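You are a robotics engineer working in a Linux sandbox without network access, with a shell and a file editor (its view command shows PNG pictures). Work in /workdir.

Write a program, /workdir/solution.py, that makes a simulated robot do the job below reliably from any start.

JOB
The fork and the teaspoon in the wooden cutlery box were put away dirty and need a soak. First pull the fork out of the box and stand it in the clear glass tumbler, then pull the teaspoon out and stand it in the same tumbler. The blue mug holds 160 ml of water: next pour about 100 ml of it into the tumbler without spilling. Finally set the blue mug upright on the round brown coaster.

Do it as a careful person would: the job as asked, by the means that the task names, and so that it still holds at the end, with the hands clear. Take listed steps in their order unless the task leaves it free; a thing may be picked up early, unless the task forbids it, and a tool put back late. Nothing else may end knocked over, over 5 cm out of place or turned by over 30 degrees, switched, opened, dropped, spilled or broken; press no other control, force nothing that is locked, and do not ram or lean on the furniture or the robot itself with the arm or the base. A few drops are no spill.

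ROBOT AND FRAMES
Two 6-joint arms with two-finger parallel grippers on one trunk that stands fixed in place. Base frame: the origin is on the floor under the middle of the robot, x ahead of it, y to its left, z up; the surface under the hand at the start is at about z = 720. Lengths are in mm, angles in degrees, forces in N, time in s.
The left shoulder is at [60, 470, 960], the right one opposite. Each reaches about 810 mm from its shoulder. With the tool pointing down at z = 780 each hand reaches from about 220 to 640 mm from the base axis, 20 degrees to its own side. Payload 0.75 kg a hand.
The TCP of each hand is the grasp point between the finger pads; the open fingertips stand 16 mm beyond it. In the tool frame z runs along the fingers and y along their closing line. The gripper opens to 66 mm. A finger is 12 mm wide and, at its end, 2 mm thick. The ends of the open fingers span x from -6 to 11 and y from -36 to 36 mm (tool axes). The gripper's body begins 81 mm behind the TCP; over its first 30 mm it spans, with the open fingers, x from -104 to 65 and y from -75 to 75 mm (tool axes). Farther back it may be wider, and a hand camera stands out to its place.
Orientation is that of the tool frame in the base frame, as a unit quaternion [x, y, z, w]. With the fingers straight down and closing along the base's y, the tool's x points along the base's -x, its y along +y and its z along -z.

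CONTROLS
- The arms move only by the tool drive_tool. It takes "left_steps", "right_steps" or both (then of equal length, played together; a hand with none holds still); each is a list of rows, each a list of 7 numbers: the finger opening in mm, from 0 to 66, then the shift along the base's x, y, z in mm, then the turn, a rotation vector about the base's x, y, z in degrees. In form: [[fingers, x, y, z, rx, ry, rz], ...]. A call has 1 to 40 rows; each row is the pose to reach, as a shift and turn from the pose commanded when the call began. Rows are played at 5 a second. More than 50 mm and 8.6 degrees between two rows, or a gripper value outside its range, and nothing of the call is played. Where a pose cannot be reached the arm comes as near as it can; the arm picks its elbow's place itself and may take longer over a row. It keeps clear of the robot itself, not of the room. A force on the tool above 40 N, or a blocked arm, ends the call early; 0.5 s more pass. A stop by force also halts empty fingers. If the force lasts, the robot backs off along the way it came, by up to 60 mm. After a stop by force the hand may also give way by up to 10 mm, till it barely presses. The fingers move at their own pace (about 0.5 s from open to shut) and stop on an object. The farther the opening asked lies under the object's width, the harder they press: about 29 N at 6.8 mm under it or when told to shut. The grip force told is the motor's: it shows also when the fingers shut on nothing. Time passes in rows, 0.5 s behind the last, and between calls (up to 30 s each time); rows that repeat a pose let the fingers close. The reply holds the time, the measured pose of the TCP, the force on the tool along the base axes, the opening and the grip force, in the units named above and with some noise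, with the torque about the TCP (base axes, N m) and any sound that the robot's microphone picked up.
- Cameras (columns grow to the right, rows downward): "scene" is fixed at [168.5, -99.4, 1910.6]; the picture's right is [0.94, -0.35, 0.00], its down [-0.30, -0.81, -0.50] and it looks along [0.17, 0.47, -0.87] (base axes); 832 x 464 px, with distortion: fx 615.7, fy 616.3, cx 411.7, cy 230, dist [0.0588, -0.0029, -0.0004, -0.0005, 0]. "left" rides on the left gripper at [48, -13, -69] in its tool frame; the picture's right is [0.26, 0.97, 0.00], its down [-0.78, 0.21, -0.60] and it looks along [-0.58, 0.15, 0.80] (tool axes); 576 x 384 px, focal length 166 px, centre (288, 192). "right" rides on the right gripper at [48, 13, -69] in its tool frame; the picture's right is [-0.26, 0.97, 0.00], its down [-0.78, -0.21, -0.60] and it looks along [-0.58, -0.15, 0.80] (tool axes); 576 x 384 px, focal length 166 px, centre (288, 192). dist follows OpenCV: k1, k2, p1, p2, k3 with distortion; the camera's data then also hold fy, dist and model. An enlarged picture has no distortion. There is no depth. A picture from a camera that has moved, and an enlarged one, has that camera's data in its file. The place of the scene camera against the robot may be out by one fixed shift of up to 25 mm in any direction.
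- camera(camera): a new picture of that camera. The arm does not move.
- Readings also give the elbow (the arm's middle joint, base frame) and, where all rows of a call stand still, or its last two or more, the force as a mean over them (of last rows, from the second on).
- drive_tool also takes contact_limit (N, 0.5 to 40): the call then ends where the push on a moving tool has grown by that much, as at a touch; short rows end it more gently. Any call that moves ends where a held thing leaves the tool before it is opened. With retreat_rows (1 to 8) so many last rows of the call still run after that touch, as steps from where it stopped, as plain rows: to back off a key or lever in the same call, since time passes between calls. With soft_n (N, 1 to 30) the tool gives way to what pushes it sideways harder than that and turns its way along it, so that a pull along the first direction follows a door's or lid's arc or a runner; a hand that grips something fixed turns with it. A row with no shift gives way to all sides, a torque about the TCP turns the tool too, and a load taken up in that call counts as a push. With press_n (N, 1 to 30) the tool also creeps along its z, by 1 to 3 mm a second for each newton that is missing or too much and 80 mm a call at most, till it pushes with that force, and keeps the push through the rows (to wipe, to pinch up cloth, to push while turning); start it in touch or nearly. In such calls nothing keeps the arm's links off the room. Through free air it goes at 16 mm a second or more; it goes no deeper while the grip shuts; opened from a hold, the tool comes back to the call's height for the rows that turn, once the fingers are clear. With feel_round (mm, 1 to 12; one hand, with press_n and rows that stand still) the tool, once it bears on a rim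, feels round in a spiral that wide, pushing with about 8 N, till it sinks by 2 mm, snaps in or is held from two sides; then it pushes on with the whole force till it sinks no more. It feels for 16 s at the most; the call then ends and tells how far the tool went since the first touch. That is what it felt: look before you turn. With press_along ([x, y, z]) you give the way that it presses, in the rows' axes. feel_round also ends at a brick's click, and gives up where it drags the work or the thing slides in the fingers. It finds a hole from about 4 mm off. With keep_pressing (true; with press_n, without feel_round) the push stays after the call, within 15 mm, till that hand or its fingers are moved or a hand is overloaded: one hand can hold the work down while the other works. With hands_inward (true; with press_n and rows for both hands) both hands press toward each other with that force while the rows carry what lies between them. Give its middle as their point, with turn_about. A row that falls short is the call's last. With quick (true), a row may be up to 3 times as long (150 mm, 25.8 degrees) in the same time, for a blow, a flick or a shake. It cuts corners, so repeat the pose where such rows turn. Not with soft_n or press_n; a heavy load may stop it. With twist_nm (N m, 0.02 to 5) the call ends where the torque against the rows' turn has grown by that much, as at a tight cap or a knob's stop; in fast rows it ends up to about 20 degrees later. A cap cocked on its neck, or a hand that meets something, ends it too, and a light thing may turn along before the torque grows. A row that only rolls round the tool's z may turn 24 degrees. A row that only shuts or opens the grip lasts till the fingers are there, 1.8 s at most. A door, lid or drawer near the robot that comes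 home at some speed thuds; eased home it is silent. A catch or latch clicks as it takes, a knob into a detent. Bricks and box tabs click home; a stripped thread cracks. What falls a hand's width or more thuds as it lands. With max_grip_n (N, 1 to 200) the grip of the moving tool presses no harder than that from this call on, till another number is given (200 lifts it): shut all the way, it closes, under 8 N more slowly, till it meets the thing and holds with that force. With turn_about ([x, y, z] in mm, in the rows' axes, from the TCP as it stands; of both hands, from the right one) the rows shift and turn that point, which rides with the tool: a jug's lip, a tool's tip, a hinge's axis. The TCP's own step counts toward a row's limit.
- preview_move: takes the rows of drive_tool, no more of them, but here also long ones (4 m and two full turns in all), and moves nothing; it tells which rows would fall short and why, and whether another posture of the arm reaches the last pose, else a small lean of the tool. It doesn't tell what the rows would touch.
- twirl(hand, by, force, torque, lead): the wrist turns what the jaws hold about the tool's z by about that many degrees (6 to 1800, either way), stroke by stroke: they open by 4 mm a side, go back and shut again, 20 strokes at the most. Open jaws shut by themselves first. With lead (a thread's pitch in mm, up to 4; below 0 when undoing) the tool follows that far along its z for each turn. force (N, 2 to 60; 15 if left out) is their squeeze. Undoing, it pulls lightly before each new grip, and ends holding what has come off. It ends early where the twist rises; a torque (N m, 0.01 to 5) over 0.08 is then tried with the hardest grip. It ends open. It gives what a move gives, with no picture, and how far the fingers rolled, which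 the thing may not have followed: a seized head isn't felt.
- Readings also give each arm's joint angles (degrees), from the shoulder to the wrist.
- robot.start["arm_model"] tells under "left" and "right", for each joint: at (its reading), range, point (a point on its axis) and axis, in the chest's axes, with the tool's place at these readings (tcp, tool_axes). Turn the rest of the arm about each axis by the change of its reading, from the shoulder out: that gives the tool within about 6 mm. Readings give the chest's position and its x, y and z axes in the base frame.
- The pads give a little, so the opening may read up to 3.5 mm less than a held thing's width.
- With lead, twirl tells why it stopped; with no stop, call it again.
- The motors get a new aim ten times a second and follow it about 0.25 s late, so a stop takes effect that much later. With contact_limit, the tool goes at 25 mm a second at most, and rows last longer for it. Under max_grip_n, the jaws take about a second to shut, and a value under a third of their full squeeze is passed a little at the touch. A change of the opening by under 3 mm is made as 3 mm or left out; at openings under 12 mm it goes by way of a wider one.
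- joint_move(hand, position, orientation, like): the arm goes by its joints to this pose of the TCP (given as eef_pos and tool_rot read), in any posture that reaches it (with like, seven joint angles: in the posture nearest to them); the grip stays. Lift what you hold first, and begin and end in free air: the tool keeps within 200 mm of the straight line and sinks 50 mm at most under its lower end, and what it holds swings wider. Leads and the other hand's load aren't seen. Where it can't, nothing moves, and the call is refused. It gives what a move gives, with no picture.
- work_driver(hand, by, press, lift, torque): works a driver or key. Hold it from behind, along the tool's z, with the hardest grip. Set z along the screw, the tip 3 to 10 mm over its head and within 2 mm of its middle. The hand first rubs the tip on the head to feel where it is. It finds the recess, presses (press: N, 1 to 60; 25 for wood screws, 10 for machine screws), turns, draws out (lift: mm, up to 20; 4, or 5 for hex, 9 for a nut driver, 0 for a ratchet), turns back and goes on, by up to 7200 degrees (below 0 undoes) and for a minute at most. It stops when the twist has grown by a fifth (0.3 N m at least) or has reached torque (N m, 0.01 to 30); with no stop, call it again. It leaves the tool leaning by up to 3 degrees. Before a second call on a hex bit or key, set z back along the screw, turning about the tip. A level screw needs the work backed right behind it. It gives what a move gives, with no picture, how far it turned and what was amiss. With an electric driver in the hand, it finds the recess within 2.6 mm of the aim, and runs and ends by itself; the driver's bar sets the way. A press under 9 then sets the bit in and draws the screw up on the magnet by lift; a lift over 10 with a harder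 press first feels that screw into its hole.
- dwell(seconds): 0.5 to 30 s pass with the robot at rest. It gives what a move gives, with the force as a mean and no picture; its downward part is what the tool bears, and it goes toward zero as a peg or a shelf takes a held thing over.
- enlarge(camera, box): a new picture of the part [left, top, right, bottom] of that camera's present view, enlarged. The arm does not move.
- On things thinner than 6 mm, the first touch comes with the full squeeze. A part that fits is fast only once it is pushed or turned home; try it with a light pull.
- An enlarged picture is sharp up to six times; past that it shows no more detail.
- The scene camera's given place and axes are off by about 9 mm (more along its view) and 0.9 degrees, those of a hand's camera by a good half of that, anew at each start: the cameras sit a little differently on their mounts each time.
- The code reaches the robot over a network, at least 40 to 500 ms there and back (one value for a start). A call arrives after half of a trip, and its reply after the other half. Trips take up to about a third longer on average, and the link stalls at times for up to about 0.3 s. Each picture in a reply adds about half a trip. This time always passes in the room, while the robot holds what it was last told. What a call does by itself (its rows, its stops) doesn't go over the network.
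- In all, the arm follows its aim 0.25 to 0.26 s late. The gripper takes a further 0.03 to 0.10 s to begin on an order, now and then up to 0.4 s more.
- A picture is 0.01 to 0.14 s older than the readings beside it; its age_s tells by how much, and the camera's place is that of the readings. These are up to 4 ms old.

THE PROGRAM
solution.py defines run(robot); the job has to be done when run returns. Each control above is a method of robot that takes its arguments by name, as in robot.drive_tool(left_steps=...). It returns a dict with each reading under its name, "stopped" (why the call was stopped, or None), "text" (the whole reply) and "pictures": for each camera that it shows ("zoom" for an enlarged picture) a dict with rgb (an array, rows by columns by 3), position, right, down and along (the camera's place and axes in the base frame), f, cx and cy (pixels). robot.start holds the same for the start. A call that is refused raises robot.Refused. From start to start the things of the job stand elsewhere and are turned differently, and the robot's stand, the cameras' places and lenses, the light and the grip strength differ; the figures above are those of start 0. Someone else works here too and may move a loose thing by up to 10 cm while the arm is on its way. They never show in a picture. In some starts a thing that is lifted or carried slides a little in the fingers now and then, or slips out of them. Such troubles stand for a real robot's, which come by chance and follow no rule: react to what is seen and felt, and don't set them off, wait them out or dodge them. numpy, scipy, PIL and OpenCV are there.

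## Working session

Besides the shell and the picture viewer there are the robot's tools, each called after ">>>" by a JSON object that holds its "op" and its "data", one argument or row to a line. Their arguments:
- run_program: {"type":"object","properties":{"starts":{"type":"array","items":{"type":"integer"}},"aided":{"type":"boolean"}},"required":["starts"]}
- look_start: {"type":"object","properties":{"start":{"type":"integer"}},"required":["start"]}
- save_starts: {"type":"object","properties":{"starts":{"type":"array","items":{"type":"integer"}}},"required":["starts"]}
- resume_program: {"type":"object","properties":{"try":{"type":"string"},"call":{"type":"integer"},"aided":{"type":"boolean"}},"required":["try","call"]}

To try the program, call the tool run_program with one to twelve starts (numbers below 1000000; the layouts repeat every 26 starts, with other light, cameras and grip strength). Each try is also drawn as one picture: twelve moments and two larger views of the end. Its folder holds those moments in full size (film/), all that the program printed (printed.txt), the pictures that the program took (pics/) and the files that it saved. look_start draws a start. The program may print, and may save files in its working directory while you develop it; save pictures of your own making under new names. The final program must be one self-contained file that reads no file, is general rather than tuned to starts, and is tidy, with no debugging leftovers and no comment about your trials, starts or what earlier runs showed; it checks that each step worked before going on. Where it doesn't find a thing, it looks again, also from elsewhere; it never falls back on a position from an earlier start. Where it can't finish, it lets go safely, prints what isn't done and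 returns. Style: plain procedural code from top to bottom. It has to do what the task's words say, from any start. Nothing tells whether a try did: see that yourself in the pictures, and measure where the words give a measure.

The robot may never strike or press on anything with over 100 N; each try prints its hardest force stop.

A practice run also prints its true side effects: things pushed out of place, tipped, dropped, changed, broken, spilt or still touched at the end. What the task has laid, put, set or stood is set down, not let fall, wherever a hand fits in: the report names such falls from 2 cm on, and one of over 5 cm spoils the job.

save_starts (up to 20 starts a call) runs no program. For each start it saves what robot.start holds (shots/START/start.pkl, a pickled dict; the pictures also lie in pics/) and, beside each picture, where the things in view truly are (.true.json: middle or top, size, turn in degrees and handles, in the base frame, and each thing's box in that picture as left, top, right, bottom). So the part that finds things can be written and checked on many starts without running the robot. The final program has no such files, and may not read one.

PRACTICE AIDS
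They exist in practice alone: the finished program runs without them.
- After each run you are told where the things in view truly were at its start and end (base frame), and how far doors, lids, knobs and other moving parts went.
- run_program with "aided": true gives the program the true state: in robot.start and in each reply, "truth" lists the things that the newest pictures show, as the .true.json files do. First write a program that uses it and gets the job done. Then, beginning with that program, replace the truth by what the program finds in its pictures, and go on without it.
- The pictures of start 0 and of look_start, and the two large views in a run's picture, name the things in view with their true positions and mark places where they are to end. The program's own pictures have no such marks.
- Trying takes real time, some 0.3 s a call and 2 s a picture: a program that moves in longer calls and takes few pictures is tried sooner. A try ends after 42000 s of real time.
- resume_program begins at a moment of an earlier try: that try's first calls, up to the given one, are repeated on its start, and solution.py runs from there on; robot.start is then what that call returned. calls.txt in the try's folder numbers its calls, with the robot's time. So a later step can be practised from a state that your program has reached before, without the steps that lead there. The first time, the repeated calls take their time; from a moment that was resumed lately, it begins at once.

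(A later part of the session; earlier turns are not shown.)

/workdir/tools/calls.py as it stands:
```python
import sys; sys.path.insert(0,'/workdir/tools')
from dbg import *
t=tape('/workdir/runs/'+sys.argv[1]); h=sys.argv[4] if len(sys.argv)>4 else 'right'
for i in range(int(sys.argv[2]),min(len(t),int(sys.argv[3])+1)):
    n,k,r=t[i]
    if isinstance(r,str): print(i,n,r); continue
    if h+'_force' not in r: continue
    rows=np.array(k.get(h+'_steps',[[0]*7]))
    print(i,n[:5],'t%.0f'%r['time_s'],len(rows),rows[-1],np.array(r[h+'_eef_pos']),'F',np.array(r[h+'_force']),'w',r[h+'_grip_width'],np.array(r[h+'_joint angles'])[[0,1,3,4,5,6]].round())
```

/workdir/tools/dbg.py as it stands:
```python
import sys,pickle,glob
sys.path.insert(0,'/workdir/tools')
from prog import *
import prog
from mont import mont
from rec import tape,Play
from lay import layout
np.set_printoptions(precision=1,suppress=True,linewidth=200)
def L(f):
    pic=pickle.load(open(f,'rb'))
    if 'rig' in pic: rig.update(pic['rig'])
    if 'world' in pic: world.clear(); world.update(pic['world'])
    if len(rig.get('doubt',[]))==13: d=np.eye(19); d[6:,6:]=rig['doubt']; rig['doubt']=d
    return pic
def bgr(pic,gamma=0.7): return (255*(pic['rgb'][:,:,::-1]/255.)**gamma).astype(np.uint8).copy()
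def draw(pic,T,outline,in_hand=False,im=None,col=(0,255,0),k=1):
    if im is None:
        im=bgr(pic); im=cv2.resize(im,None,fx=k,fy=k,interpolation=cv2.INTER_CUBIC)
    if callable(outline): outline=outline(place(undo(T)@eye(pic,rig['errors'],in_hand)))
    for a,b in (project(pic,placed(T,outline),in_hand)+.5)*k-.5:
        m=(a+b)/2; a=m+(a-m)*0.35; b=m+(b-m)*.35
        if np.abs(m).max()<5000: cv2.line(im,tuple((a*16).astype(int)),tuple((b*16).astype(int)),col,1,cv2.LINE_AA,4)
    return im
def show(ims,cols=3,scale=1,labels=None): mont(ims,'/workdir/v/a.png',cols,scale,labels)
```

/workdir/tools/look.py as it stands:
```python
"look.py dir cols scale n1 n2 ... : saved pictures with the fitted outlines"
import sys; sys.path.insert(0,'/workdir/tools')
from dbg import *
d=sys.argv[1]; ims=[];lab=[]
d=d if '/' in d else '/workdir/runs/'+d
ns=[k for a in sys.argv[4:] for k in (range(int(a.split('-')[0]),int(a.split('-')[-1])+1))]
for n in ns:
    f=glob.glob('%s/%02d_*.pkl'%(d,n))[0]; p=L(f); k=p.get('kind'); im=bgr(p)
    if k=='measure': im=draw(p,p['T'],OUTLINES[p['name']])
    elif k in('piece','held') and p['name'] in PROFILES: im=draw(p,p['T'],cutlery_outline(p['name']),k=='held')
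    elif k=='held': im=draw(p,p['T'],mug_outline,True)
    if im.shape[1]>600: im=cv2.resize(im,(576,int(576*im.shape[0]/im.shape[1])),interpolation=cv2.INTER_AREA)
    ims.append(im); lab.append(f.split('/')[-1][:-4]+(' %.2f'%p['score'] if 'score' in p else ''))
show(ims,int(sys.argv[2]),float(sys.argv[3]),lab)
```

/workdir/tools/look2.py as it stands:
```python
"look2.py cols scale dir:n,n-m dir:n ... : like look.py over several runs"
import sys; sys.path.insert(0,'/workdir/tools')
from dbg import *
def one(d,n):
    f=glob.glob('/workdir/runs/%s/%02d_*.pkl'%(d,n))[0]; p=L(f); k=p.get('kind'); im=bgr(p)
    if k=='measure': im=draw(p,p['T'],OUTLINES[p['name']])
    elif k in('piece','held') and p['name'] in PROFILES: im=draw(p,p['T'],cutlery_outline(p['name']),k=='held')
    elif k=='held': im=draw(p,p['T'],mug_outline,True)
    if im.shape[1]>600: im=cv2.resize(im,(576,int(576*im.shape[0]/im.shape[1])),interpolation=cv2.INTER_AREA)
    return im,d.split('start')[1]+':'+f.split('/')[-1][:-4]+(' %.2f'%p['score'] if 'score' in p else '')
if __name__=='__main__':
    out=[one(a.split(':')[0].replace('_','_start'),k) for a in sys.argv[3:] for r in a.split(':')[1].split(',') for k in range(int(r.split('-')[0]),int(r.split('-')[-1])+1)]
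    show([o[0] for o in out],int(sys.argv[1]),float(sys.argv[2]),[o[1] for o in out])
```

```bash
cd /workdir; cut -c1-150 runs/029_start2/log.txt
```

```text
  1 c26 t44 hand [1.0499999523162842, 0.8999999761581421, 0.6000000238418579]
  8 c29 t53 measure box 0.65 [ 622.2 -341.2  720. ] moved [30.2 -1.2  0. ] [ 0.   0.  -5.3] [-0.2 -0.1 -1.2 -1.9  0.7 -0.8]
  9 c32 t59 measure box 0.65 [ 621.9 -330.2  720. ] moved [-1.4 10.9 -0. ] [0.  0.  0.7] [ 0.1 -0.7 -0.5 -1.9 -0.4 -0.3]
 10 c35 t66 measure box 0.61 [ 619.5 -329.4  720. ] moved [-2.5  0.5  0. ] [-0.   0.  -0.1] [ 0.1 -0.7 -0.5 -2.  -0.3 -0.3]
 11 c38 t72 measure box 0.62 [ 623.  -330.8  720. ] moved [ 3.6 -1.2  0. ] [ 0.  -0.  -0.5] [ 0.1 -0.6 -0.5 -2.2  0.1 -0.2]
 12 c38 t72 likely kettle [ 358. -490.  720.] 0.68
 12 c38 t72 likely jar [484.   8. 720.] 0.84
 12 c38 t72 likely mug [364. -88. 720.] 1.03
 12 c38 t72 likely tumbler [ 286. -310.  720.] 1.02
 12 c38 t72 likely coaster [ 472. -226.  720.] 0.95
 12 c41 t80 measure coaster 0.70 [ 470.2 -223.7  723.9] moved [-1.8  2.3  3.9] [ 1.  -0.6  0. ] 
 13 c44 t86 measure mug 0.86 [359.5 -89.2 723.7] moved [-4.5 -1.2  3.7] [ 0.6 -0.4 -0. ] 
 14 c47 t92 measure tumbler 0.67 [ 289.  -310.   722.8] moved [3.  0.  2.8] [ 0.5 -0.1 -0. ] 
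 15 c51 t104 measure box 0.66 [ 622.7 -335.1  719.5] moved [ 0.  -4.3 -0.5] [ 0.1  0.2 -0.1] [ 0.1 -0.6 -0.5 -2.2  0.1 -0.2]
 16 c52 t109 seen box 1.0
 16 c54 t111 measure box 0.66 [ 622.2 -334.7  720.4] moved [-0.8  0.5  0.9] [ 0.3 -0.1  0.3] [ 0.1 -0.6 -0.5 -2.2  0.1 -0.2]
 17 c54 t111 grasp fork [ 32.4  42.5  71.4 -41.6  57.5  53.3] steep 56.0
 17 c56 t113 piece fork 0.63 [ 605.6 -253.9  860.6] moved [0.4 0.  1.2] [ 0.4 -4.3 -4.4] 
 18 c62 t127 lifted 2.9 33.0
 18 c64 t129 held fork 0.70 [6.  0.5 3.6] moved [-1.3 -0.  -1.7] [ 0.2 -3.2  0.1] 
 19 c67 t136 measure tumbler 0.62 [ 288.8 -309.3  721.6] moved [-0.   1.4 -1.1] [-0.  -0.2 -0. ] 
 20 c68 t141 seen tumbler 0.5
 20 c70 t142 measure tumbler 0.69 [ 287.4 -309.3  722.8] moved [-1.  -0.1  1.1] [-0.3  0.1  0. ] 
 21 c72 t144 held fork 0.70 [ 6.9 -0.5  1.4] moved [-1.9 -0.5  1.6] [ 0.4 -1.4 -1.2] 
 22 c72 t144 stand fork (np.int64(5), np.int64(0)) [ 61.    7.  122.8 -38.4  60.3  95.6]
 22 c74 t151 snap down [ 312.  -236.3  890.2] w 2.9
   TRUTH c78 fork [ 282. -281.  820.] -> [ 285. -281.  808.] 74.0
 24 c83 t166 measure tumbler 0.70 [ 288.8 -311.   721.2] moved [ 1.2 -2.2 -1.6] [-0.4 -0.5  0. ] 
 25 c88 t176 measure tumbler 0.66 [ 289.4 -308.4  721.8] moved [1.4 2.  0.7] [ 1.  -0.6 -0. ] 
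 26 c90 t179 piece fork 0.69 [ 313.1 -226.7  861.6] moved [0. 0. 0.] [0. 0. 0.] 
 27 c90 t179 piece fork 0.57 [ 311.3 -224.3  861.8] moved [-2.4  1.7  0.4] [-0.1  1.5  3.5] 
 28 c94 t188 measure box 0.70 [ 622.4 -331.6  719.5] moved [ 0.   3.7 -0.9] [-0.1  0.1 -0.2] [ 0.1 -0.6 -0.5 -2.2  0.1 -0.2]
 29 c95 t197 seen box 0.675
 29 c97 t198 measure box 0.61 [ 620.7 -333.2  720.4] moved [-1.8 -1.9  0.9] [0.4 0.  0.1] [ 0.1 -0.6 -0.5 -2.2  0.1 -0.2]
 30 c97 t198 grasp teaspoon [  31.1   49.1   76.5  -73.9   52.1 -109.7] steep 40.0
 30 c99 t200 piece teaspoon 0.75 [ 647.8 -290.4  831.4] moved [-0.9 -1.3  0. ] [-0.8 -1.1  0.3] 
 31 c103 t212 lifted 1.4 33.3
 31 c105 t213 held teaspoon 0.22 [-1.7  1.7 -4.6] moved [-9.5 -1.2  1.4] [-0.9 -3.4  2.3] 
 32 c108 t223 measure tumbler 0.56 [ 287.5 -307.7  723. ] moved [-0.9  2.3  1.1] [ 0.3 -0.3  0. ] 
 33 c109 t228 seen tumbler 0.0
 33 c111 t230 held teaspoon 0.09 [4.8 0.7 3.1] moved [ 0.6 -0.3  0.8] [ 0.3 -0.5  0. ] 
 34 c111 t230 stand teaspoon (np.int64(15), np.int64(3)) [ 59.    4.8 137.5 -33.8  64.2   1.5]
   TRUTH c112 fork [ 285. -281.  808.] -> [ 274. -279.  809.] 83.0
   TRUTH c113 fork [ 274. -279.  809.] -> [ 269. -279.  811.] 89.0
 34 c113 t237 snap down [ 255.9 -338.3  854.2] w 1.4
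   TRUTH c117 teaspoon [ 263. -323.  801.] -> [ 274. -324.  788.] 50.0
 36 c122 t252 measure tumbler 0.63 [ 288.6 -308.7  721.3] moved [ 1.6 -0.5 -1.7] [ 0.2 -0.5  0. ] 
 37 c127 t262 measure tumbler 0.66 [ 288.4 -311.2  721.6] moved [ 0.6 -2.1  0.3] [-0.3 -0.8  0. ] 
 38 c129 t264 piece fork 0.60 [ 285.1 -221.   861.5] moved [0. 0. 0.] [0. 0. 0.] 
 39 c129 t264 piece fork 0.61 [ 284.  -222.7  861.2] moved [-1.1 -1.6 -0.5] [ 0.2 -0.8 -0.4] 
 40 c129 t264 piece teaspoon 0.43 [ 256.6 -359.5  834.6] moved [0. 0. 0.] [0. 0. 0.] 
 41 c129 t264 piece teaspoon 0.41 [ 256.5 -359.3  832.6] moved [ 0.9 -0.1 -1.7] [-3.1  2.1 -0.6] 
 42 c133 t279 measure mug 0.83 [357.2 -90.  723.9] moved [ 1.6 -0.2  0.2] [-0.6 -0.7  0. ] 
 43 c133 t279 water 50.0 0.059 tilt 0.0 ml 163
 43 c138 t293 measure mug 0.81 [359.2 -92.5 723. ] moved [-0.9  1.4 -0.8] [0.8 0.7 0. ] 
 44 c140 t306 seen mug 0.8
 44 c142 t308 measure mug 0.71 [358.3 -90.8 722.1] moved [-0.2 -0.3 -0.9] [ 0.1 -0.2 -0. ] 
 45 c142 t308 grasp mug [  55.7   39.7   80.6    0.5   62.4 -147.3] slant -0 around -64
 45 c146 t316 held mug 0.84 [ 2.2 34.5 77.7] moved [2.5 0.3 0.8] [-0.2 -1.1 -0.6] 
 46 c146 t316 water 49.0 0.040 tilt 1.1 ml 160
 46 c150 t324 held mug 0.78 [ 1.5 34.2 78.1] moved [ 0.8  0.  -0.4] [-0.3 -0.5 -0.1] 
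 47 c150 t324 water 48.75 0.040 tilt 1.4 ml 159
 47 c154 t340 measure tumbler 0.55 [ 287.2 -308.1  723.9] moved [0.1 2.7 2.3] [ 0.4 -0.4 -0. ] 
 48 c155 t349 seen tumbler 0.6
 48 c157 t351 measure tumbler 0.58 [ 289.1 -308.8  722.5] moved [ 2.6 -0.1 -1.4] [ 0.8  0.3 -0. ] 
 49 c159 t353 held mug 0.77 [ 3.3 33.1 81.8] moved [-1.3 -1.6 -3.7] [-1.3  0.9  0. ] 
 50 c159 t353 water 49.0 0.067 tilt 32.2 ml 160
 50 c160 t357 pour 170.0 [[47.0, -7.0, 141.0, -63.0, 41.0, 14.0], [68.0, 10.0, 152.0, -96.0, 72.0, 69.0]]
 50 c162 t359 held mug 0.83 [ 4.6 34.  82.1] moved [-1.6  0.3 -0.3] [-0.   1.   0.1] 
 51 c162 t359 water 46.25 0.033 tilt 44.1 ml 149
 51 c162 t359 seen tumbler 0.275
 51 c166 t366 held mug 0.82 [ 5.8 33.1 87.9] moved [-0.7 -1.  -5.9] [-0.6  0.8 -0.2] 
 52 c166 t366 water 21.5 0.056 tilt 44.6 ml 63
 52 c166 t366 poured 73.89959604459087 {'full': 163.4299145874806, 'poured': 86.23659969358201}
 52 c166 t366 snap poured [ 356.3 -317.8  911.1] w 3.6
 54 c173 t384 measure coaster 0.73 [ 470.4 -222.3  723.5] moved [ 0.3  1.5 -0.4] [-0.3 -1.  -0. ] 
 55 c174 t390 seen coaster 0.475
 55 c176 t392 measure coaster 0.56 [ 470.9 -225.   722.5] moved [ 0.5 -2.7 -1. ] [ 0. -0. -0.] 
 56 c178 t394 held mug 0.77 [ 6.2 32.1 91.5] moved [ 0.1 -0.9 -3.7] [-0.9  0.1 -0.1] 
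 57 c178 t394 water 23.5 0.033 tilt 0.7 ml 64
 57 c183 t407 snap set [ 487.4 -258.4  820.1] w 3.6
 59 c192 t422 measure mug 0.69 [ 471.5 -221.7  729.9] moved [0.6 3.2 1.4] [ 0.1 -0.4  0. ] 
 60 c192 t422 water 25.0 0.053 tilt 0.0 ml 70
 60 c192 t422 off 3.1263566678525745
 60 c195 t427 measure tumbler 0.62 [ 289.8 -309.3  721. ] moved [ 0.1  0.8 -1.5] [ 0.  -1.1 -0. ] 
 61 c200 t436 measure tumbler 0.63 [ 287.9 -311.   721.7] moved [-0.1 -1.6  0.7] [-0.3 -0.5 -0. ] 
 62 c202 t439 piece fork 0.46 [ 279.  -228.4  884.2] moved [0. 0. 0.] [0. 0. 0.] 
 63 c202 t439 piece fork 0.49 [ 277.4 -227.5  883.8] moved [-1.5  0.9 -0.6] [-0.7  2.2  3.3] 
 64 c202 t439 piece teaspoon 0.39 [ 249.1 -355.5  850.1] moved [0. 0. 0.] [0. 0. 0.] 
 65 c202 t439 piece teaspoon 0.50 [ 249.  -353.7  850.3] moved [ 1.8 -0.  -0.3] [ 0.7  0.9 -1. ] 
cpu 26
```

```bash
cd /workdir && for s in 0 1 5 8 11; do echo == $s; grep -v "measure box\|likely\|File \|^    [a-z_]\|\^\^" runs/029_start$s/log.txt | cut -c1-135 | tail -n +5; done
```

```text
== 0
 21 c72 t109 measure tumbler 0.59 [311.1 392.5 722.4] moved [1.1 0.5 2.4] [ 0.  -0.5  0. ] 
 23 c77 t123 seen box 1.0
 24 c79 t124 grasp fork [ 16.7  35.6  82.2 -35.2  44.   27.6] steep 64.0
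 24 c81 t126 piece fork 0.59 [617.8 559.5 861.7] moved [-1.2  2.1  3.5] [-0.5 -3.3 -3.8] 
 25 c86 t137 lifted 3.9 29.3
 25 c88 t138 held fork 0.80 [4.9 0.4 3.9] moved [-0.4  0.  -1.3] [ 0.1 -0.1  0.9] 
 26 c91 t147 measure tumbler 0.62 [309.9 393.4 721.5] moved [-0.4  1.  -1. ] [-0.6  0.4  0. ] 
 27 c92 t150 seen tumbler 0.4
 27 c94 t151 held fork 0.74 [5.3 0.6 3.2] moved [-0.7  0.3  0.3] [ 2.1 -3.1  0.8] 
 28 c94 t151 stand fork (np.int64(22), np.int64(0)) [ -7.2  16.  107.4 -21.7  78.  119.1]
 28 c96 t157 snap down [375.7 363.4 891.9] w 3.1
   TRUTH c100 fork [333. 388. 821.] -> [337. 384. 810.] -29.0
 30 c105 t169 measure tumbler 0.68 [309.4 391.7 720.7] moved [-1.1 -2.6 -0.8] [-1.1  0.2 -0. ] 
 31 c110 t177 measure tumbler 0.71 [311.2 395.8 720.7] moved [1.5 2.4 0.1] [ 0.8 -0.7  0. ] 
 32 c112 t179 piece fork 0.53 [391.9 363.7 862. ] moved [0. 0. 0.] [0. 0. 0.] 
 33 c112 t179 piece fork 0.53 [390.9 366.1 864.3] moved [-0.4 -2.3  2.6] [1.1 2.7 2.9] 
 35 c117 t192 seen box 0.65
 36 c119 t193 grasp teaspoon [ 15.6  43.1  83.9 -75.9  32.9  56.2] steep 48.0
 36 c121 t194 piece teaspoon 0.70 [669.5 529.6 831.8] moved [-0.7 -1.  -0. ] [-0.1 -1.  -1.7] 
 37 c125 t203 lifted 1.3 28.9
 37 c127 t204 held teaspoon 0.72 [5.4 1.2 3.7] moved [-0.5  0.2 -1.9] [-1.7 -0.7 -0.8] 
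 38 c130 t214 measure tumbler 0.55 [307.4 398.4 722.1] moved [-2.6  3.8  1.4] [0.7 0.8 0. ] 
 39 c131 t220 seen tumbler 0.15
 39 c133 t221 held teaspoon 0.66 [5.8 1.6 4.1] moved [-0.1  0.1 -0.7] [-0.9  0.8  0.5] 
 40 c133 t221 stand teaspoon (np.int64(8), np.int64(3)) [   3.1    8.9  128.3  -14.6   71.7 -146.5]
   TRUTH c135 fork [337. 384. 810.] -> [339. 390. 811.] -15.0
 40 c135 t227 snap down [279.4 440.4 856.3] w 1.3
   TRUTH c139 teaspoon [295. 411. 802.] -> [297. 402. 789.] -76.0
 42 c144 t238 measure tumbler 0.71 [306.2 395.4 722.2] moved [-2.4 -1.8  0.1] [0.6 0.9 0. ] 
 43 c149 t246 measure tumbler 0.68 [310.8 395.9 721.7] moved [ 3.2  1.5 -0.5] [ 0.7 -0.7 -0. ] 
 44 c151 t247 piece fork 0.61 [393.7 378.6 862.8] moved [0. 0. 0.] [0. 0. 0.] 
 45 c151 t247 piece fork 0.53 [397.5 378.9 861.7] moved [-1.2  3.6 -1. ] [-1.  -1.  -0.7] 
 46 c151 t247 piece teaspoon 0.30 [282.2 448.4 842.1] moved [0. 0. 0.] [0. 0. 0.] 
 47 c151 t247 piece teaspoon 0.42 [283.4 448.7 841.1] moved [ 1.2 -0.9 -0.5] [-0.1  2.2  0.4] 
 48 c154 t255 measure mug 0.86 [263.5 612.  724.2] moved [ 0.3 -0.4  0.2] [-0.3 -0.1 -0. ] 
 49 c154 t255 water 49.75 0.037 tilt 0.0 ml 162
 49 c158 t259 measure mug 0.86 [263.3 611.6 724.5] moved [-0.3 -0.6  0.3] [-0.3 -0.1  0. ] 
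 50 c159 t264 seen mug 0.825
 50 c161 t265 measure mug 0.73 [262.6 611.3 722.7] moved [-0.5 -0.1 -1.8] [ 0.2  0.5 -0. ] 
 51 c161 t265 grasp mug [ 22.4   9.2 137.8  21.9  33.7  78.6] slant 13 around -46
 51 c165 t271 held mug 0.80 [-15.9 -36.6  76.6] moved [-1.  -0.2  0.6] [0.3 0.6 0.3] 
 52 c165 t271 water 49.75 0.041 tilt 0.7 ml 162
 52 c169 t278 held mug 0.86 [-15.1 -37.5  77.1] moved [-0.1  1.3 -0.4] [ 0.6 -0.3 -0.1] 
 53 c169 t278 water 48.5 0.045 tilt 1.0 ml 158
 53 c174 t301 measure tumbler 0.54 [307.7 395.3 724. ] moved [-2.1  0.4  2.3] [-0.5  0.3  0. ] 
Traceback (most recent call last):
<run_path>.Trouble: there is no free way for the arm

cpu 27
== 1
 16 c52 t90 seen box 1.0
 17 c54 t91 grasp fork [ 52.9  59.7  57.5 -87.5  47.5  98.7] steep 16.0
 17 c56 t93 piece fork 0.84 [582.6 -16.2 857.3] moved [ 0.6  6.2 -0.3] [-2.   3.5  1.2] 
   TRUTH c62 cutlery box [600. -87. 767.] -> [598. -83. 767.] -92.0
 18 c62 t105 lifted 2.3 32.7
 18 c64 t106 held fork 0.45 [-1.3 -0.9  1. ] moved [-0.5  0.5  5.7] [ 1.7 -3.6  2.6] 
 19 c67 t114 measure tumbler 0.69 [ 272.7 -176.2  723.9] moved [-0.3  1.3  3.3] [-0.1 -0.1  0. ] 
 20 c68 t118 seen tumbler 0.0
 20 c70 t119 held fork 0.42 [ 1.7 -0.1  3.4] moved [1.  0.4 2.1] [-0.3 -6.2 -0.7] 
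 21 c70 t119 stand fork (np.int64(5), np.int64(0)) [ 83.7  35.6 102.1 -68.2  84.4 134.5]
 21 c72 t125 snap down [ 290.8 -101.2  889.7] w 2.3
   TRUTH c76 fork [ 266. -132.  823.] -> [ 271. -143.  808.] 76.0
 23 c81 t139 measure tumbler 0.75 [ 272.  -178.   720.9] moved [-0.5 -1.9 -3. ] [-0.1 -0.4 -0. ] 
 24 c86 t147 measure tumbler 0.75 [ 274.5 -178.   719.1] moved [ 3.1 -0.1 -1.8] [ 0.  -1.2  0. ] 
 25 c88 t148 piece fork 0.69 [291.8 -92.6 861.8] moved [0. 0. 0.] [0. 0. 0.] 
 26 c88 t148 piece fork 0.63 [293.6 -92.1 860.5] moved [ 1.6  1.  -1.3] [-1.   0.9  0.6] 
 28 c94 t169 seen box 0.6
 29 c96 t170 grasp teaspoon [  46.3   61.2   56.8  -82.7   36.4 -107.8] steep 16.0
 29 c98 t171 piece teaspoon 0.73 [629.  -49.3 829.5] moved [-0.4 -1.1 -0.4] [-0.3  0.1  2. ] 
 30 c102 t182 lifted 0.8 32.8
 30 c104 t183 held teaspoon 0.28 [ 5.1 -0.3  4.4] moved [1.7 0.6 0.3] [16.3 -1.3  0.8] 
 31 c108 t196 measure tumbler 0.63 [ 272.5 -175.8  721.8] moved [-0.1  2.2  2.7] [ 0.3 -0.4  0. ] 
 32 c109 t202 seen tumbler 0.0
 32 c111 t203 held teaspoon 0.42 [ 2.4 -0.7  2.5] moved [-0.9 -0.2 -1.6] [16.2  1.3  1.9] 
 33 c111 t203 stand teaspoon (np.int64(3), np.int64(4)) [27.2 45.8 93.7 65.  95.  68.1]
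   TRUTH c113 fork [ 271. -143.  808.] -> [ 271. -139.  812.] 102.0
 33 c114 t211 snap down [ 307.2 -147.5  849.5] w 1.1
   TRUTH c118 fork [ 271. -139.  812.] -> [ 264. -142.  809.] 96.0
   TRUTH c118 teaspoon [ 283. -158.  802.] -> [ 282. -173.  789.] -142.0
 35 c123 t224 measure tumbler 0.75 [ 273.7 -178.4  720. ] moved [ 1.9 -2.2 -1.7] [-0.5 -1.   0. ] 
 36 c128 t232 measure tumbler 0.67 [ 272.  -176.6  720.2] moved [-0.3  1.1  0.1] [ 0.9 -0.2  0. ] 
 37 c130 t234 piece fork 0.52 [268.  -91.2 862.2] moved [0. 0. 0.] [0. 0. 0.] 
 38 c130 t234 piece fork 0.49 [266.7 -88.7 860. ] moved [-1.7  2.4 -2.1] [-1.8 -1.1  3.5] 
 39 c130 t234 piece teaspoon 0.41 [ 321.7 -161.9  836.3] moved [0. 0. 0.] [0. 0. 0.] 
 40 c130 t234 piece teaspoon 0.45 [ 318.4 -159.6  837.5] moved [ 4.2 -0.3  0.1] [ 0.4  2.4 -0.1] 
 41 c133 t242 measure mug 0.85 [323.8 116.8 725.4] moved [-1.4  0.4  0.7] [0.2 0.8 0. ] 
 42 c133 t242 water 50.25 0.062 tilt 0.0 ml 164
 42 c137 t246 measure mug 0.87 [323.6 116.9 725.3] moved [-1.1  0.2 -0.1] [0.2 0.8 0. ] 
 43 c138 t250 seen mug 0.8
 43 c140 t251 measure mug 0.53 [319.2 117.4 724.9] moved [ 2.5 -1.9 -0.4] [-0.6  0.9 -0. ] 
 44 c140 t251 grasp mug [ 67.5  46.6  74.6 -29.1  26.4  50. ] slant -38 around 115
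   TRUTH c145 mug [295. 115. 767.] -> [295. 110. 769.] -147.0
 44 c147 t262 held mug 0.40 [50.3 41.4 63.2] moved [ 0.2 -3.4 -0. ] [-3.2  1.   0.7] 
Traceback (most recent call last):
<run_path>.Trouble: the mug is not seen in the fingers

cpu 21
== 5
 16 c52 t113 seen box 1.0
 17 c54 t115 grasp fork [ 50.   54.1  64.6 -87.4  39.9  87.1] steep 24.0
 17 c56 t117 piece fork 0.75 [591.5 -44.8 860.4] moved [ 0.9  2.2 -0.6] [-1.8  4.7 -0.6] 
   TRUTH c62 cutlery box [ 628. -133.  767.] -> [ 625. -128.  767.] -87.0
 18 c62 t132 lifted 2.2 32.6
 18 c64 t133 held fork 0.42 [0.3 0.2 1. ] moved [-0.4  1.3  4. ] [7.3 2.  2.1] 
 19 c67 t142 measure tumbler 0.63 [ 293.4 -100.   724.3] moved [4.3 0.5 3.7] [ 0.5 -0.5  0. ] 
 20 c68 t147 seen tumbler 0.0
 20 c70 t148 held fork 0.51 [0.8 1.2 2.8] moved [1.2 1.9 2.6] [ 6.2 -0.8 -1.5] 
 21 c70 t148 stand fork (np.int64(8), np.int64(0)) [  83.2   20.5  123.9 -106.2   48.7  131.7]
 21 c72 t156 snap down [261.8 -50.3 899.5] w 2.0
   TRUTH c76 fork [275. -95. 829.] -> [277. -94. 816.] 117.0
   TRUTH c77 fork [277. -94. 816.] -> [276. -93. 809.] 143.0
 23 c81 t173 measure tumbler 0.75 [ 289.8 -103.9  722.4] moved [-2.9 -3.  -1.8] [-0.7 -0.1 -0. ] 
 24 c86 t182 measure tumbler 0.72 [ 291.5 -102.8  721.7] moved [ 1.9  0.  -0.7] [-0.5 -0.8 -0. ] 
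 25 c88 t184 piece fork 0.61 [218.  -51.9 871.8] moved [0. 0. 0.] [0. 0. 0.] 
 26 c88 t184 piece fork 0.58 [216.9 -54.7 874. ] moved [-3.  -0.7  2.1] [2.2 0.4 3.6] 
Traceback (most recent call last):
<run_path>.Trouble: there is no way to take the mug, pour and set it down

cpu 15
== 8
 16 c52 t97 seen box 1.0
 17 c54 t98 grasp fork [ 50.9  53.5  65.8 -81.8  52.1  91.6] steep 24.0
 17 c56 t100 piece fork 0.72 [578.2 -72.4 859.7] moved [1.7 4.9 1.8] [-0.7 -3.2 -4.1] 
 18 c59 t109 lifted 1.4 32.7
 18 c61 t110 held fork 0.40 [4.7 0.5 3.2] moved [-0.1  0.3 -0.8] [-3.4  0.5 -0.9] 
 19 c64 t120 measure tumbler 0.59 [ 454.4 -161.1  720.7] moved [ 1.6 -5.4 -2.3] [-0.1 -0.4 -0. ] 
 20 c65 t125 seen tumbler 0.0
 20 c67 t126 held fork 0.39 [4.5 1.  4.6] moved [ 1.3  0.6 -1.3] [-4.  -2.  -0.2] 
 21 c67 t126 stand fork (np.int64(15), np.int64(0)) [  14.5   40.2   87.    53.4   96.  -142.8]
 21 c69 t133 snap down [ 400.8 -215.9  888.2] w 1.4
   TRUTH c73 fork [ 443. -195.  822.] -> [ 432. -184.  809.] -137.0
 23 c78 t146 measure tumbler 0.63 [ 454.1 -159.9  720.3] moved [ 0.3  1.  -0.4] [-0.3 -0.2  0. ] 
 24 c83 t154 measure tumbler 0.64 [ 454.3 -159.3  720. ] moved [ 0.4  0.1 -0.4] [-0.1 -0.6 -0. ] 
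 25 c85 t156 piece fork 0.60 [ 400.1 -223.9  880.1] moved [0. 0. 0.] [0. 0. 0.] 
 26 c85 t156 piece fork 0.55 [ 396.6 -223.5  880.7] moved [2.7 2.3 0.2] [-0.4  7.2  6.7] 
 28 c90 t171 seen box 0.625
 29 c92 t172 grasp teaspoon [ 40.7  50.5  70.  -70.   29.1  50.8] steep 24.0
 29 c94 t174 piece teaspoon 0.57 [ 621.6 -109.   830.6] moved [ 0.  -0.4  0.2] [-0.3 -0.5 -0.6] 
 30 c97 t183 lifted 0.0 31.1
 30 c99 t184 held teaspoon 0.67 [ 3.7 -0.1  3.1] moved [0.2 0.  0.3] [-3.  -1.9 -1.1] 
 31 c102 t192 measure tumbler 0.57 [ 454.4 -160.2  720.9] moved [ 1.  -1.2  1. ] [ 0.1 -0.9 -0. ] 
 32 c103 t196 seen tumbler 0.0
 32 c105 t198 held teaspoon 0.79 [5.2 1.6 4.5] moved [ 0.6  0.6 -2.6] [-2.1 -1.1 -0.6] 
 33 c105 t198 stand teaspoon (np.int64(2), np.int64(3)) [ 22.4  38.4  85.9  59.2  56.6 -76.4]
   TRUTH c106 fork [ 432. -184.  809.] -> [ 454. -190.  809.] -90.0
   TRUTH c107 fork [ 454. -190.  809.] -> [ 461. -190.  809.] -83.0
 33 c107 t204 snap down [ 491.7 -135.9  858.4] w 0.0
   TRUTH c111 teaspoon [ 465. -159.  806.] -> [ 458. -145.  789.] -152.0
 35 c116 t217 measure tumbler 0.60 [ 455.8 -158.6  719.9] moved [ 2.8  1.8 -1. ] [-0.2 -0.9 -0. ] 
 36 c121 t225 measure tumbler 0.56 [ 454.9 -158.3  721.3] moved [ 0.5 -0.1  1.5] [-0.4 -0.7 -0. ] 
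 37 c123 t226 piece fork 0.45 [ 474.1 -243.4  862.1] moved [0. 0. 0.] [0. 0. 0.] 
 38 c123 t226 piece fork 0.45 [ 475.1 -244.3  862.8] moved [-0.8  1.   0.8] [ 0.1 -2.  -1.8] 
 39 c123 t226 piece teaspoon 0.38 [ 506.6 -124.   848.7] moved [0. 0. 0.] [0. 0. 0.] 
 40 c123 t226 piece teaspoon 0.38 [ 492.5 -117.7  849.1] moved [-14.2  -3.1  -5.4] [-5.2 -4.9 12.5] 
 41 c126 t233 measure mug 0.76 [270.5  15.2 722.7] moved [ 1.   1.1 -0.9] [1.1 0.2 0. ] 
 42 c126 t233 water 50.0 0.056 tilt 0.0 ml 163
 42 c130 t238 measure mug 0.78 [270.6  15.1 722.6] moved [-0.1  1.9 -0.1] [1.1 0.2 0. ] 
 43 c131 t243 seen mug 0.85
 43 c133 t244 measure mug 0.79 [267.4  13.1 720.1] moved [-0.  -1.9 -2.4] [ 0.4  0.1 -0. ] 
 44 c133 t244 grasp mug [52.6 42.3 86.1 42.7 63.5 59.6] slant 38 around -55
   TRUTH c138 mug [276.  -6. 767.] -> [282. -18. 770.] -58.0
 44 c140 t258 held mug 0.33 [-48.   45.3  49.1] moved [13.4  9.4 -0.9] [ 1.5 -0.9 -6.5] 
Traceback (most recent call last):
<run_path>.Trouble: the mug is not seen in the fingers

cpu 20
== 11
 16 c52 t114 seen box 1.0
 17 c54 t116 grasp fork [ 41.6  32.5  93.6 -55.8  47.1  76.3] steep 48.0
 17 c56 t118 piece fork 0.71 [ 525.9 -230.3  861.5] moved [-0.2 -0.9  1.9] [ 0.3 -1.5 -3.6] 
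 18 c59 t129 lifted 3.2 32.8
 18 c61 t130 held fork 0.74 [ 4.6 -0.1  3.5] moved [-0.1 -0.3 -0.7] [ 2.5 -1.1 -0.7] 
 19 c64 t139 measure tumbler 0.66 [ 211.1 -237.8  723.3] moved [0.8 1.3 1.3] [-0.1 -0.2 -0. ] 
 20 c65 t145 seen tumbler 0.3
 20 c67 t147 held fork 0.84 [ 5.8 -1.5  1.7] moved [-2.  -1.1  1. ] [ 0.2 -2.8 -0.3] 
 21 c67 t147 stand fork (np.int64(7), np.int64(0)) [ 91.2   5.6 130.4 -51.8  53.4 104.1]
 21 c69 t154 snap down [ 187.5 -162.9  889.8] w 3.2
   TRUTH c73 fork [ 203. -211.  821.] -> [ 202. -212.  809.] 106.0
 23 c78 t172 measure tumbler 0.67 [ 211.8 -240.4  723.1] moved [ 1.  -2.7 -0.2] [-0.2 -0.3  0. ] 
 24 c83 t182 measure tumbler 0.60 [ 213.2 -238.9  721.1] moved [ 1.9  1.2 -2. ] [ 0.3 -1.   0. ] 
 25 c85 t184 piece fork 0.68 [ 184.9 -157.7  874.7] moved [0. 0. 0.] [0. 0. 0.] 
 26 c85 t184 piece fork 0.58 [ 182.8 -161.   873.4] moved [-2.5 -3.2 -0.8] [-0.1 -0.9  5.7] 
 28 c90 t200 seen box 1.0
 29 c92 t202 grasp teaspoon [ 37.7  43.3  83.4 -61.2  55.2  66.8] steep 48.0
 29 c94 t204 piece teaspoon 0.72 [ 568.6 -268.4  830.8] moved [-0.7 -0.6 -0.4] [0.1 0.5 0.8] 
 30 c97 t215 lifted 1.4 33.2
 30 c99 t216 held teaspoon 0.69 [4.9 1.1 4. ] moved [ 0.   0.2 -1.7] [-1.9 -1.1 -1.2] 
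 31 c102 t227 measure tumbler 0.64 [ 209.3 -238.8  720.7] moved [-2.3  0.6 -0.4] [ 0.   0.2 -0. ] 
 32 c103 t233 seen tumbler 0.275
 32 c105 t235 held teaspoon 0.82 [4.7 1.6 4.6] moved [ 0.5  0.3 -0.6] [-1.5 -2.  -0.8] 
 33 c105 t235 stand teaspoon (np.int64(4), np.int64(4)) [  39.8   31.9  100.7   30.5   88.9 -113. ]
   TRUTH c107 fork [ 202. -212.  809.] -> [ 208. -209.  808.] 106.0
 33 c107 t242 snap down [ 235.2 -199.4  858. ] w 1.4
   TRUTH c111 teaspoon [ 229. -226.  803.] -> [ 232. -233.  788.] -125.0
 35 c116 t257 measure tumbler 0.70 [ 210.4 -237.7  721.5] moved [0.8 1.1 0.8] [ 0.9 -0.1  0. ] 
 36 c121 t267 measure tumbler 0.52 [ 213.8 -238.7  720.1] moved [ 3.5  0.5 -1.4] [ 0.3 -1.1 -0. ] 
 37 c123 t270 piece fork 0.55 [ 190.3 -151.5  860. ] moved [0. 0. 0.] [0. 0. 0.] 
 38 c123 t270 piece fork 0.48 [ 190.3 -154.5  862.5] moved [-0.4 -3.1  2.3] [1.  0.7 3.2] 
 39 c123 t270 piece teaspoon 0.43 [ 249.7 -191.8  847.7] moved [0. 0. 0.] [0. 0. 0.] 
 40 c123 t270 piece teaspoon 0.51 [ 255.2 -199.9  849. ] moved [ 9.3  1.1 -3.1] [-2.   2.7 -4.9] 
 41 c126 t281 measure mug 0.87 [258.  -16.6 724.7] moved [ 1.2 -0.3  0.6] [-0.6 -0.5 -0. ] 
 42 c126 t281 water 48.75 0.058 tilt 0.0 ml 159
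 42 c130 t287 measure mug 0.84 [258.1 -16.7 724.8] moved [ 0.7 -0.8  0.1] [-0.6 -0.5  0. ] 
 43 c131 t292 seen mug 0.825
 43 c133 t294 measure mug 0.81 [257.7 -14.5 723.3] moved [-0.7 -2.5 -1.5] [-0.3 -0.  -0. ] 
 44 c133 t294 grasp mug [  73.5   40.5   80.1  -12.2   50.5 -115.6] slant 13 around -124
 44 c137 t303 held mug 0.91 [-16.6  36.8  76.9] moved [ 0.6 -2.   0.4] [-0.9 -1.5  0.2] 
 45 c137 t303 water 50.0 0.031 tilt 1.7 ml 163
 45 c141 t311 held mug 0.91 [-15.7  33.6  78.2] moved [-3.  -1.7 -1. ] [-1.   2.7 -0.3] 
 46 c141 t311 water 50.5 0.039 tilt 1.8 ml 165
 46 c146 t335 measure tumbler 0.59 [ 210.7 -238.7  723.1] moved [-1.4  0.5  3. ] [-0.  -0.2 -0. ] 
 47 c148 t350 seen tumbler 0.625
 47 c150 t352 measure tumbler 0.59 [ 210.3 -237.6  722.3] moved [-0.1  1.1 -0.8] [ 0.8  0.2 -0. ] 
 48 c152 t354 held mug 0.88 [-13.7  34.8  78.2] moved [-0.7  2.2  0.5] [1.2 0.2 0.4] 
 49 c152 t354 water 50.0 0.065 tilt 31.4 ml 163
   TRUTH c153 fork [ 208. -209.  808.] -> [ 205. -213.  809.] 108.0
   TRUTH c153 teaspoon [ 232. -233.  788.] -> [ 223. -226.  789.] -81.0
 49 c153 t358 pour 190.0 [[74.0, 1.0, 134.0, -56.0, 52.0, 14.0], [91.0, 16.0, 143.0, -79.0, 74.0, 60.0]]
 49 c155 t360 held mug 0.91 [-27.4  35.3  73. ] moved [11.4 -9.   2.2] [-4.6 -7.2 -1.7] 
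 50 c155 t360 water 47.25 0.026 tilt 43.8 ml 153
 50 c155 t360 seen tumbler 0.45
 50 c157 t362 measure tumbler 0.57 [ 210.6 -239.3  721.5] moved [-0.  -0.5 -0.8] [0.4 0.1 0. ] 
   TRUTH c158 teaspoon [ 223. -226.  789.] -> [ 228. -227.  790.] -89.0
 51 c161 t372 held mug 0.91 [-25.   38.1  71.3] moved [0.4 3.2 2.4] [ 2.  -1.4  0.6] 
 52 c161 t372 water 27.5 0.046 tilt 41.9 ml 80
 52 c161 t372 poured 74.89923064053161 {'full': 158.73365267404728, 'poured': 72.62370980884742}
 52 c161 t372 snap poured [ 277.1 -224.8  904.9] w 7.2
 54 c166 t377 held mug 0.91 [-25.4  37.7  71.3] moved [ 0.1 -0.5 -0.1] [-0.4 -0.  -0. ] 
 55 c166 t377 water 27.75 0.044 tilt 42.1 ml 81
 55 c166 t377 seen tumbler 0.425
 55 c170 t384 held mug 0.91 [-23.4  39.1  70.3] moved [-0.2  2.1  1.6] [ 1.2 -0.5  0.5] 
 56 c170 t384 water 17.5 0.006 tilt 72.7 ml 111
 56 c170 t384 poured 78.32126691442568 {'full': 158.73365267404728, 'poured': 100.0}
 56 c170 t384 snap poured [ 251.  -229.4  903.1] w 7.0
   TRUTH c174 teaspoon [ 228. -227.  790.] -> [ 223. -227.  788.] -87.0
 58 c179 t415 measure coaster 0.73 [ 398.9 -236.1  720.6] moved [-1.5 -2.4 -2.9] [ 0.2 -0.2 -0. ] 
 59 c181 t428 seen coaster 0.0
 59 c183 t429 held mug 0.91 [-20.4  33.1  76.2] moved [-7.7 -1.8 -4.1] [-1.2  6.4 -0.3] 
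 60 c183 t429 water 27.0 0.027 tilt 7.4 ml 77
 60 c188 t443 snap set [ 414.4 -268.3  806.7] w 6.4
 62 c197 t459 measure mug 0.70 [ 402.1 -233.   728.8] moved [ 4.3 -1.3  2.2] [-0.9 -0.6 -0. ] 
 63 c197 t459 water 25.0 0.052 tilt 0.0 ml 70
 63 c197 t459 off 3.3723284352957004
 63 c200 t465 measure tumbler 0.55 [ 212.8 -240.8  722.2] moved [ 1.9 -0.9  0.7] [ 0.8 -0.2 -0. ] 
 64 c205 t475 measure tumbler 0.51 [ 211.3 -241.8  722.1] moved [-1.3  0.2 -0.1] [-0.1 -0.1  0. ] 
 65 c207 t477 piece fork 0.56 [ 190.3 -163.9  875.8] moved [0. 0. 0.] [0. 0. 0.] 
 66 c207 t477 piece fork 0.55 [ 192.8 -164.9  877.7] moved [ 1.2 -1.9  2.4] [ 3.1  1.  -1.1] 
 67 c207 t477 piece teaspoon 0.40 [ 222.3 -185.9  836.9] moved [0. 0. 0.] [0. 0. 0.] 
 68 c207 t477 piece teaspoon 0.42 [ 220.2 -191.8  838.3] moved [ 5.   0.7 -4. ] [-2.3 -0.6 -3.2] 
cpu 26
```

```bash
cd /workdir && python3 tools/look2.py 3 1 029_8:42-44 029_1:42-44
```

```text
(no output)
```

View /workdir/v/a.png

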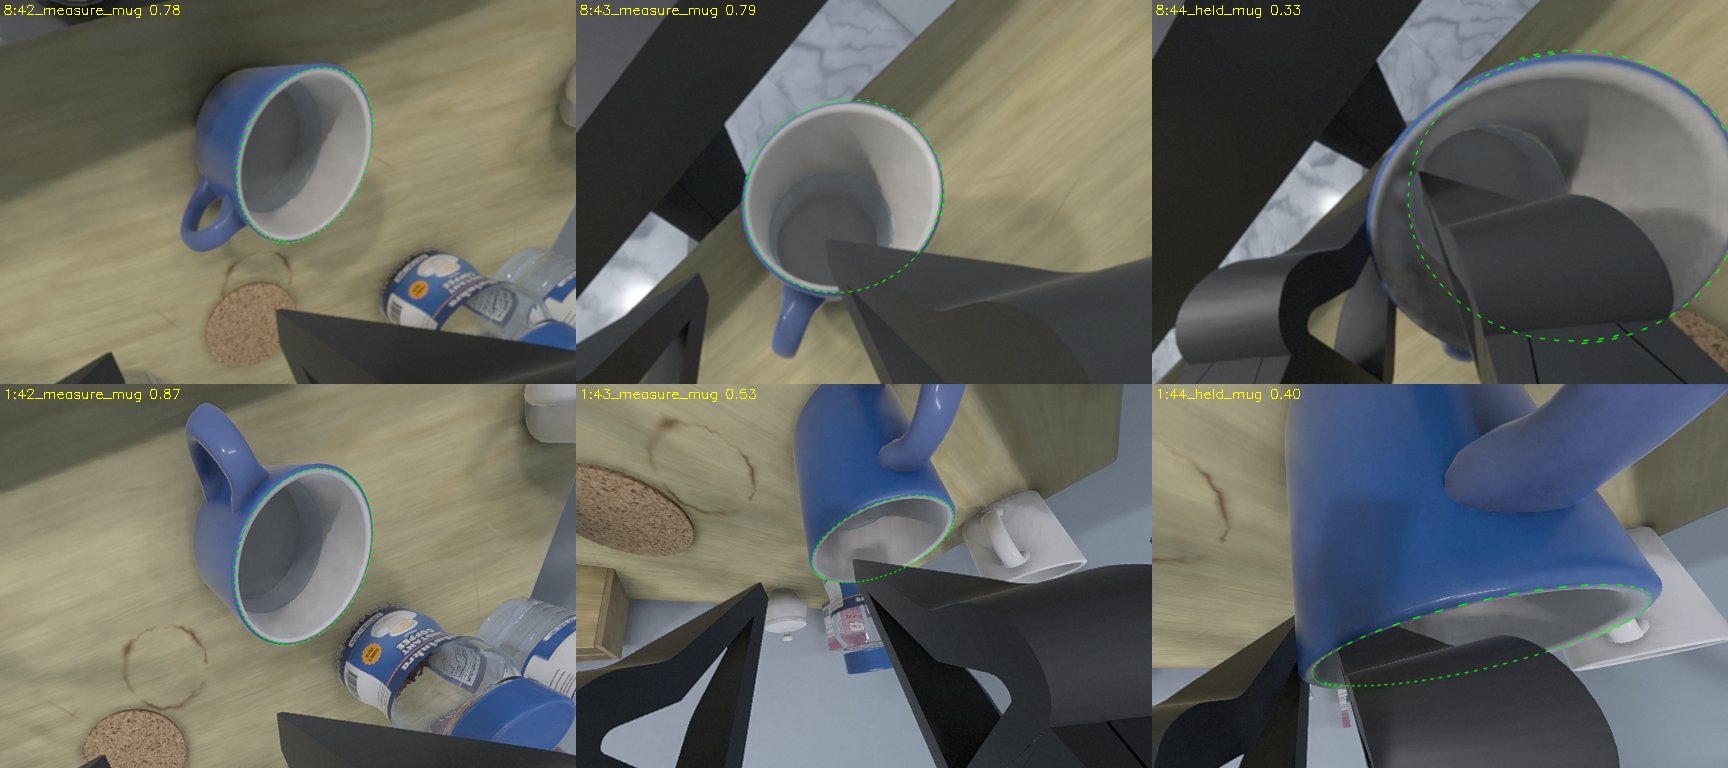

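```bash
cd /workdir && python3 tools/look2.py 3 1 029_11:48,49,50,52,53,55,56,57,64; python3 tools/calls.py 029_start8 134 138; python3 tools/calls.py 029_start1 143 145;  python3 tools/calls.py 029_start11 150 170
```

```text
134 drive t248 13 [ 44.  -34.   18.  -48.2   0.1   0.4   0.5] [248.8 -20.8 801.6] F [2.2 3.1 8.9] w 43.9 [53. 42. 86. 43. 63. 59.]
135 drive t250 6 [44.   4.3 -1.8 -2.4 -0.7  0.2 -0.3] [250.2 -21.3 801.4] F [-10.9 -11.   11.3] w 43.9 [53. 42. 86. 43. 64. 59.]
136 drive t252 6 [44.  -5.2 -2.7 -6.7 -1.1  0.5 -0.3] [249.5 -20.2 801.1] F [ 3.7  2.4 15. ] w 43.9 [53. 42. 86. 43. 64. 59.]
137 drive t254 6 [44.   0.6 -4.1 -3.7 -0.9  0.4 -0.2] [249.5 -20.2 801.1] F [ 2.6  4.8 16.9] w 43.9 [53. 42. 86. 43. 64. 59.]
138 drive t257 6 [0. 0. 0. 0. 0. 0. 0.] [249.9 -29.3 787.5] F [-3.9 -6.3  9.5] w 11.6 [52. 43. 86. 42. 64. 61.]
143 drive t257 4 [44.  -3.7 -0.5 12.8  0.4 -0.6  0.1] [341.3  93.1 805.8] F [ 6.5 14.7 -4.8] w 44.1 [ 68.  47.  74. -29.  27.  50.]
144 drive t259 4 [44.   2.6  0.1  3.2  0.7  0.2 -0.1] [340.7  92.8 805.1] F [ 2.2  7.5 -5. ] w 44.1 [ 68.  47.  74. -29.  27.  50.]
145 drive t261 6 [0. 0. 0. 0. 0. 0. 0.] [341.2  93.  805.4] F [-0.4  1.1 -0.2] w 7.6 [ 67.  47.  74. -28.  27.  49.]
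151 dwell t355 1 [0 0 0 0 0 0 0] [ 283.2 -213.4  951.9] F [ 6.7 14.4 -5.6] w 5.6 [ 66.  -5. 123. -36.  59. -17.]
153 drive t359 13 [  0.  -14.   -5.1 -68.    0.7 -10.2  -1.5] [ 269.1 -218.5  894.9] F [1.1 1.4 2.2] w 7.4 [ 74.   1. 135. -57.  52.  15.]
154 dwell t360 1 [0 0 0 0 0 0 0] [ 269.1 -218.5  894.9] F [1.1 1.  1.6] w 7.4 [ 74.   1. 135. -57.  52.  15.]
156 dwell t363 1 [0 0 0 0 0 0 0] [ 269.1 -218.5  894.9] F [2.3 0.3 2.2] w 7.4 [ 74.   1. 135. -57.  52.  15.]
158 drive t367 10 [ 0.   2.1  0.7  1.5 -8.7 -2.9 -3.1] [ 270.3 -221.5  892.7] F [ -2.  -12.5  -3.4] w 7.4 [ 76.   7. 130. -56.  61.  13.]
159 drive t371 16 [ 0.   2.1  3.6 10.6  2.4 -0.   0.2] [ 271.  -219.5  894.7] F [ -1.6  -0.5 -12.8] w 7.2 [ 76.   7. 130. -56.  61.  13.]
160 dwell t372 1 [0 0 0 0 0 0 0] [ 271.  -219.5  894.7] F [ -1.9  -0.2 -13.5] w 7.2 [ 76.   7. 130. -56.  61.  13.]
162 dwell t375 1 [0 0 0 0 0 0 0] [ 271.  -219.5  894.7] F [ -2.1  -0.4 -13.1] w 7.2 [ 76.   7. 130. -56.  61.  13.]
165 dwell t378 1 [0 0 0 0 0 0 0] [ 271.  -219.5  894.8] F [ -1.7  -0.8 -13.4] w 7.2 [ 76.   7. 130. -56.  61.  13.]
167 drive t380 4 [  0.   -1.5  -5.6 -12.7  -1.   -1.5  -1.3] [ 271.7 -218.6  893.6] F [1.7 2.3 1.6] w 7.2 [ 77.   7. 130. -57.  61.  17.]
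168 drive t383 16 [ 0.   1.5  5.2 10.9  2.9  0.1 -0.4] [ 247.9 -231.6  889.6] F [0.9 3.3 2.9] w 7.0 [ 90.  21. 137. -73.  80.  56.]
169 dwell t384 1 [0 0 0 0 0 0 0] [ 247.9 -231.7  889.6] F [0.3 3.9 2.6] w 7.0 [ 90.  21. 137. -73.  80.  56.]
```

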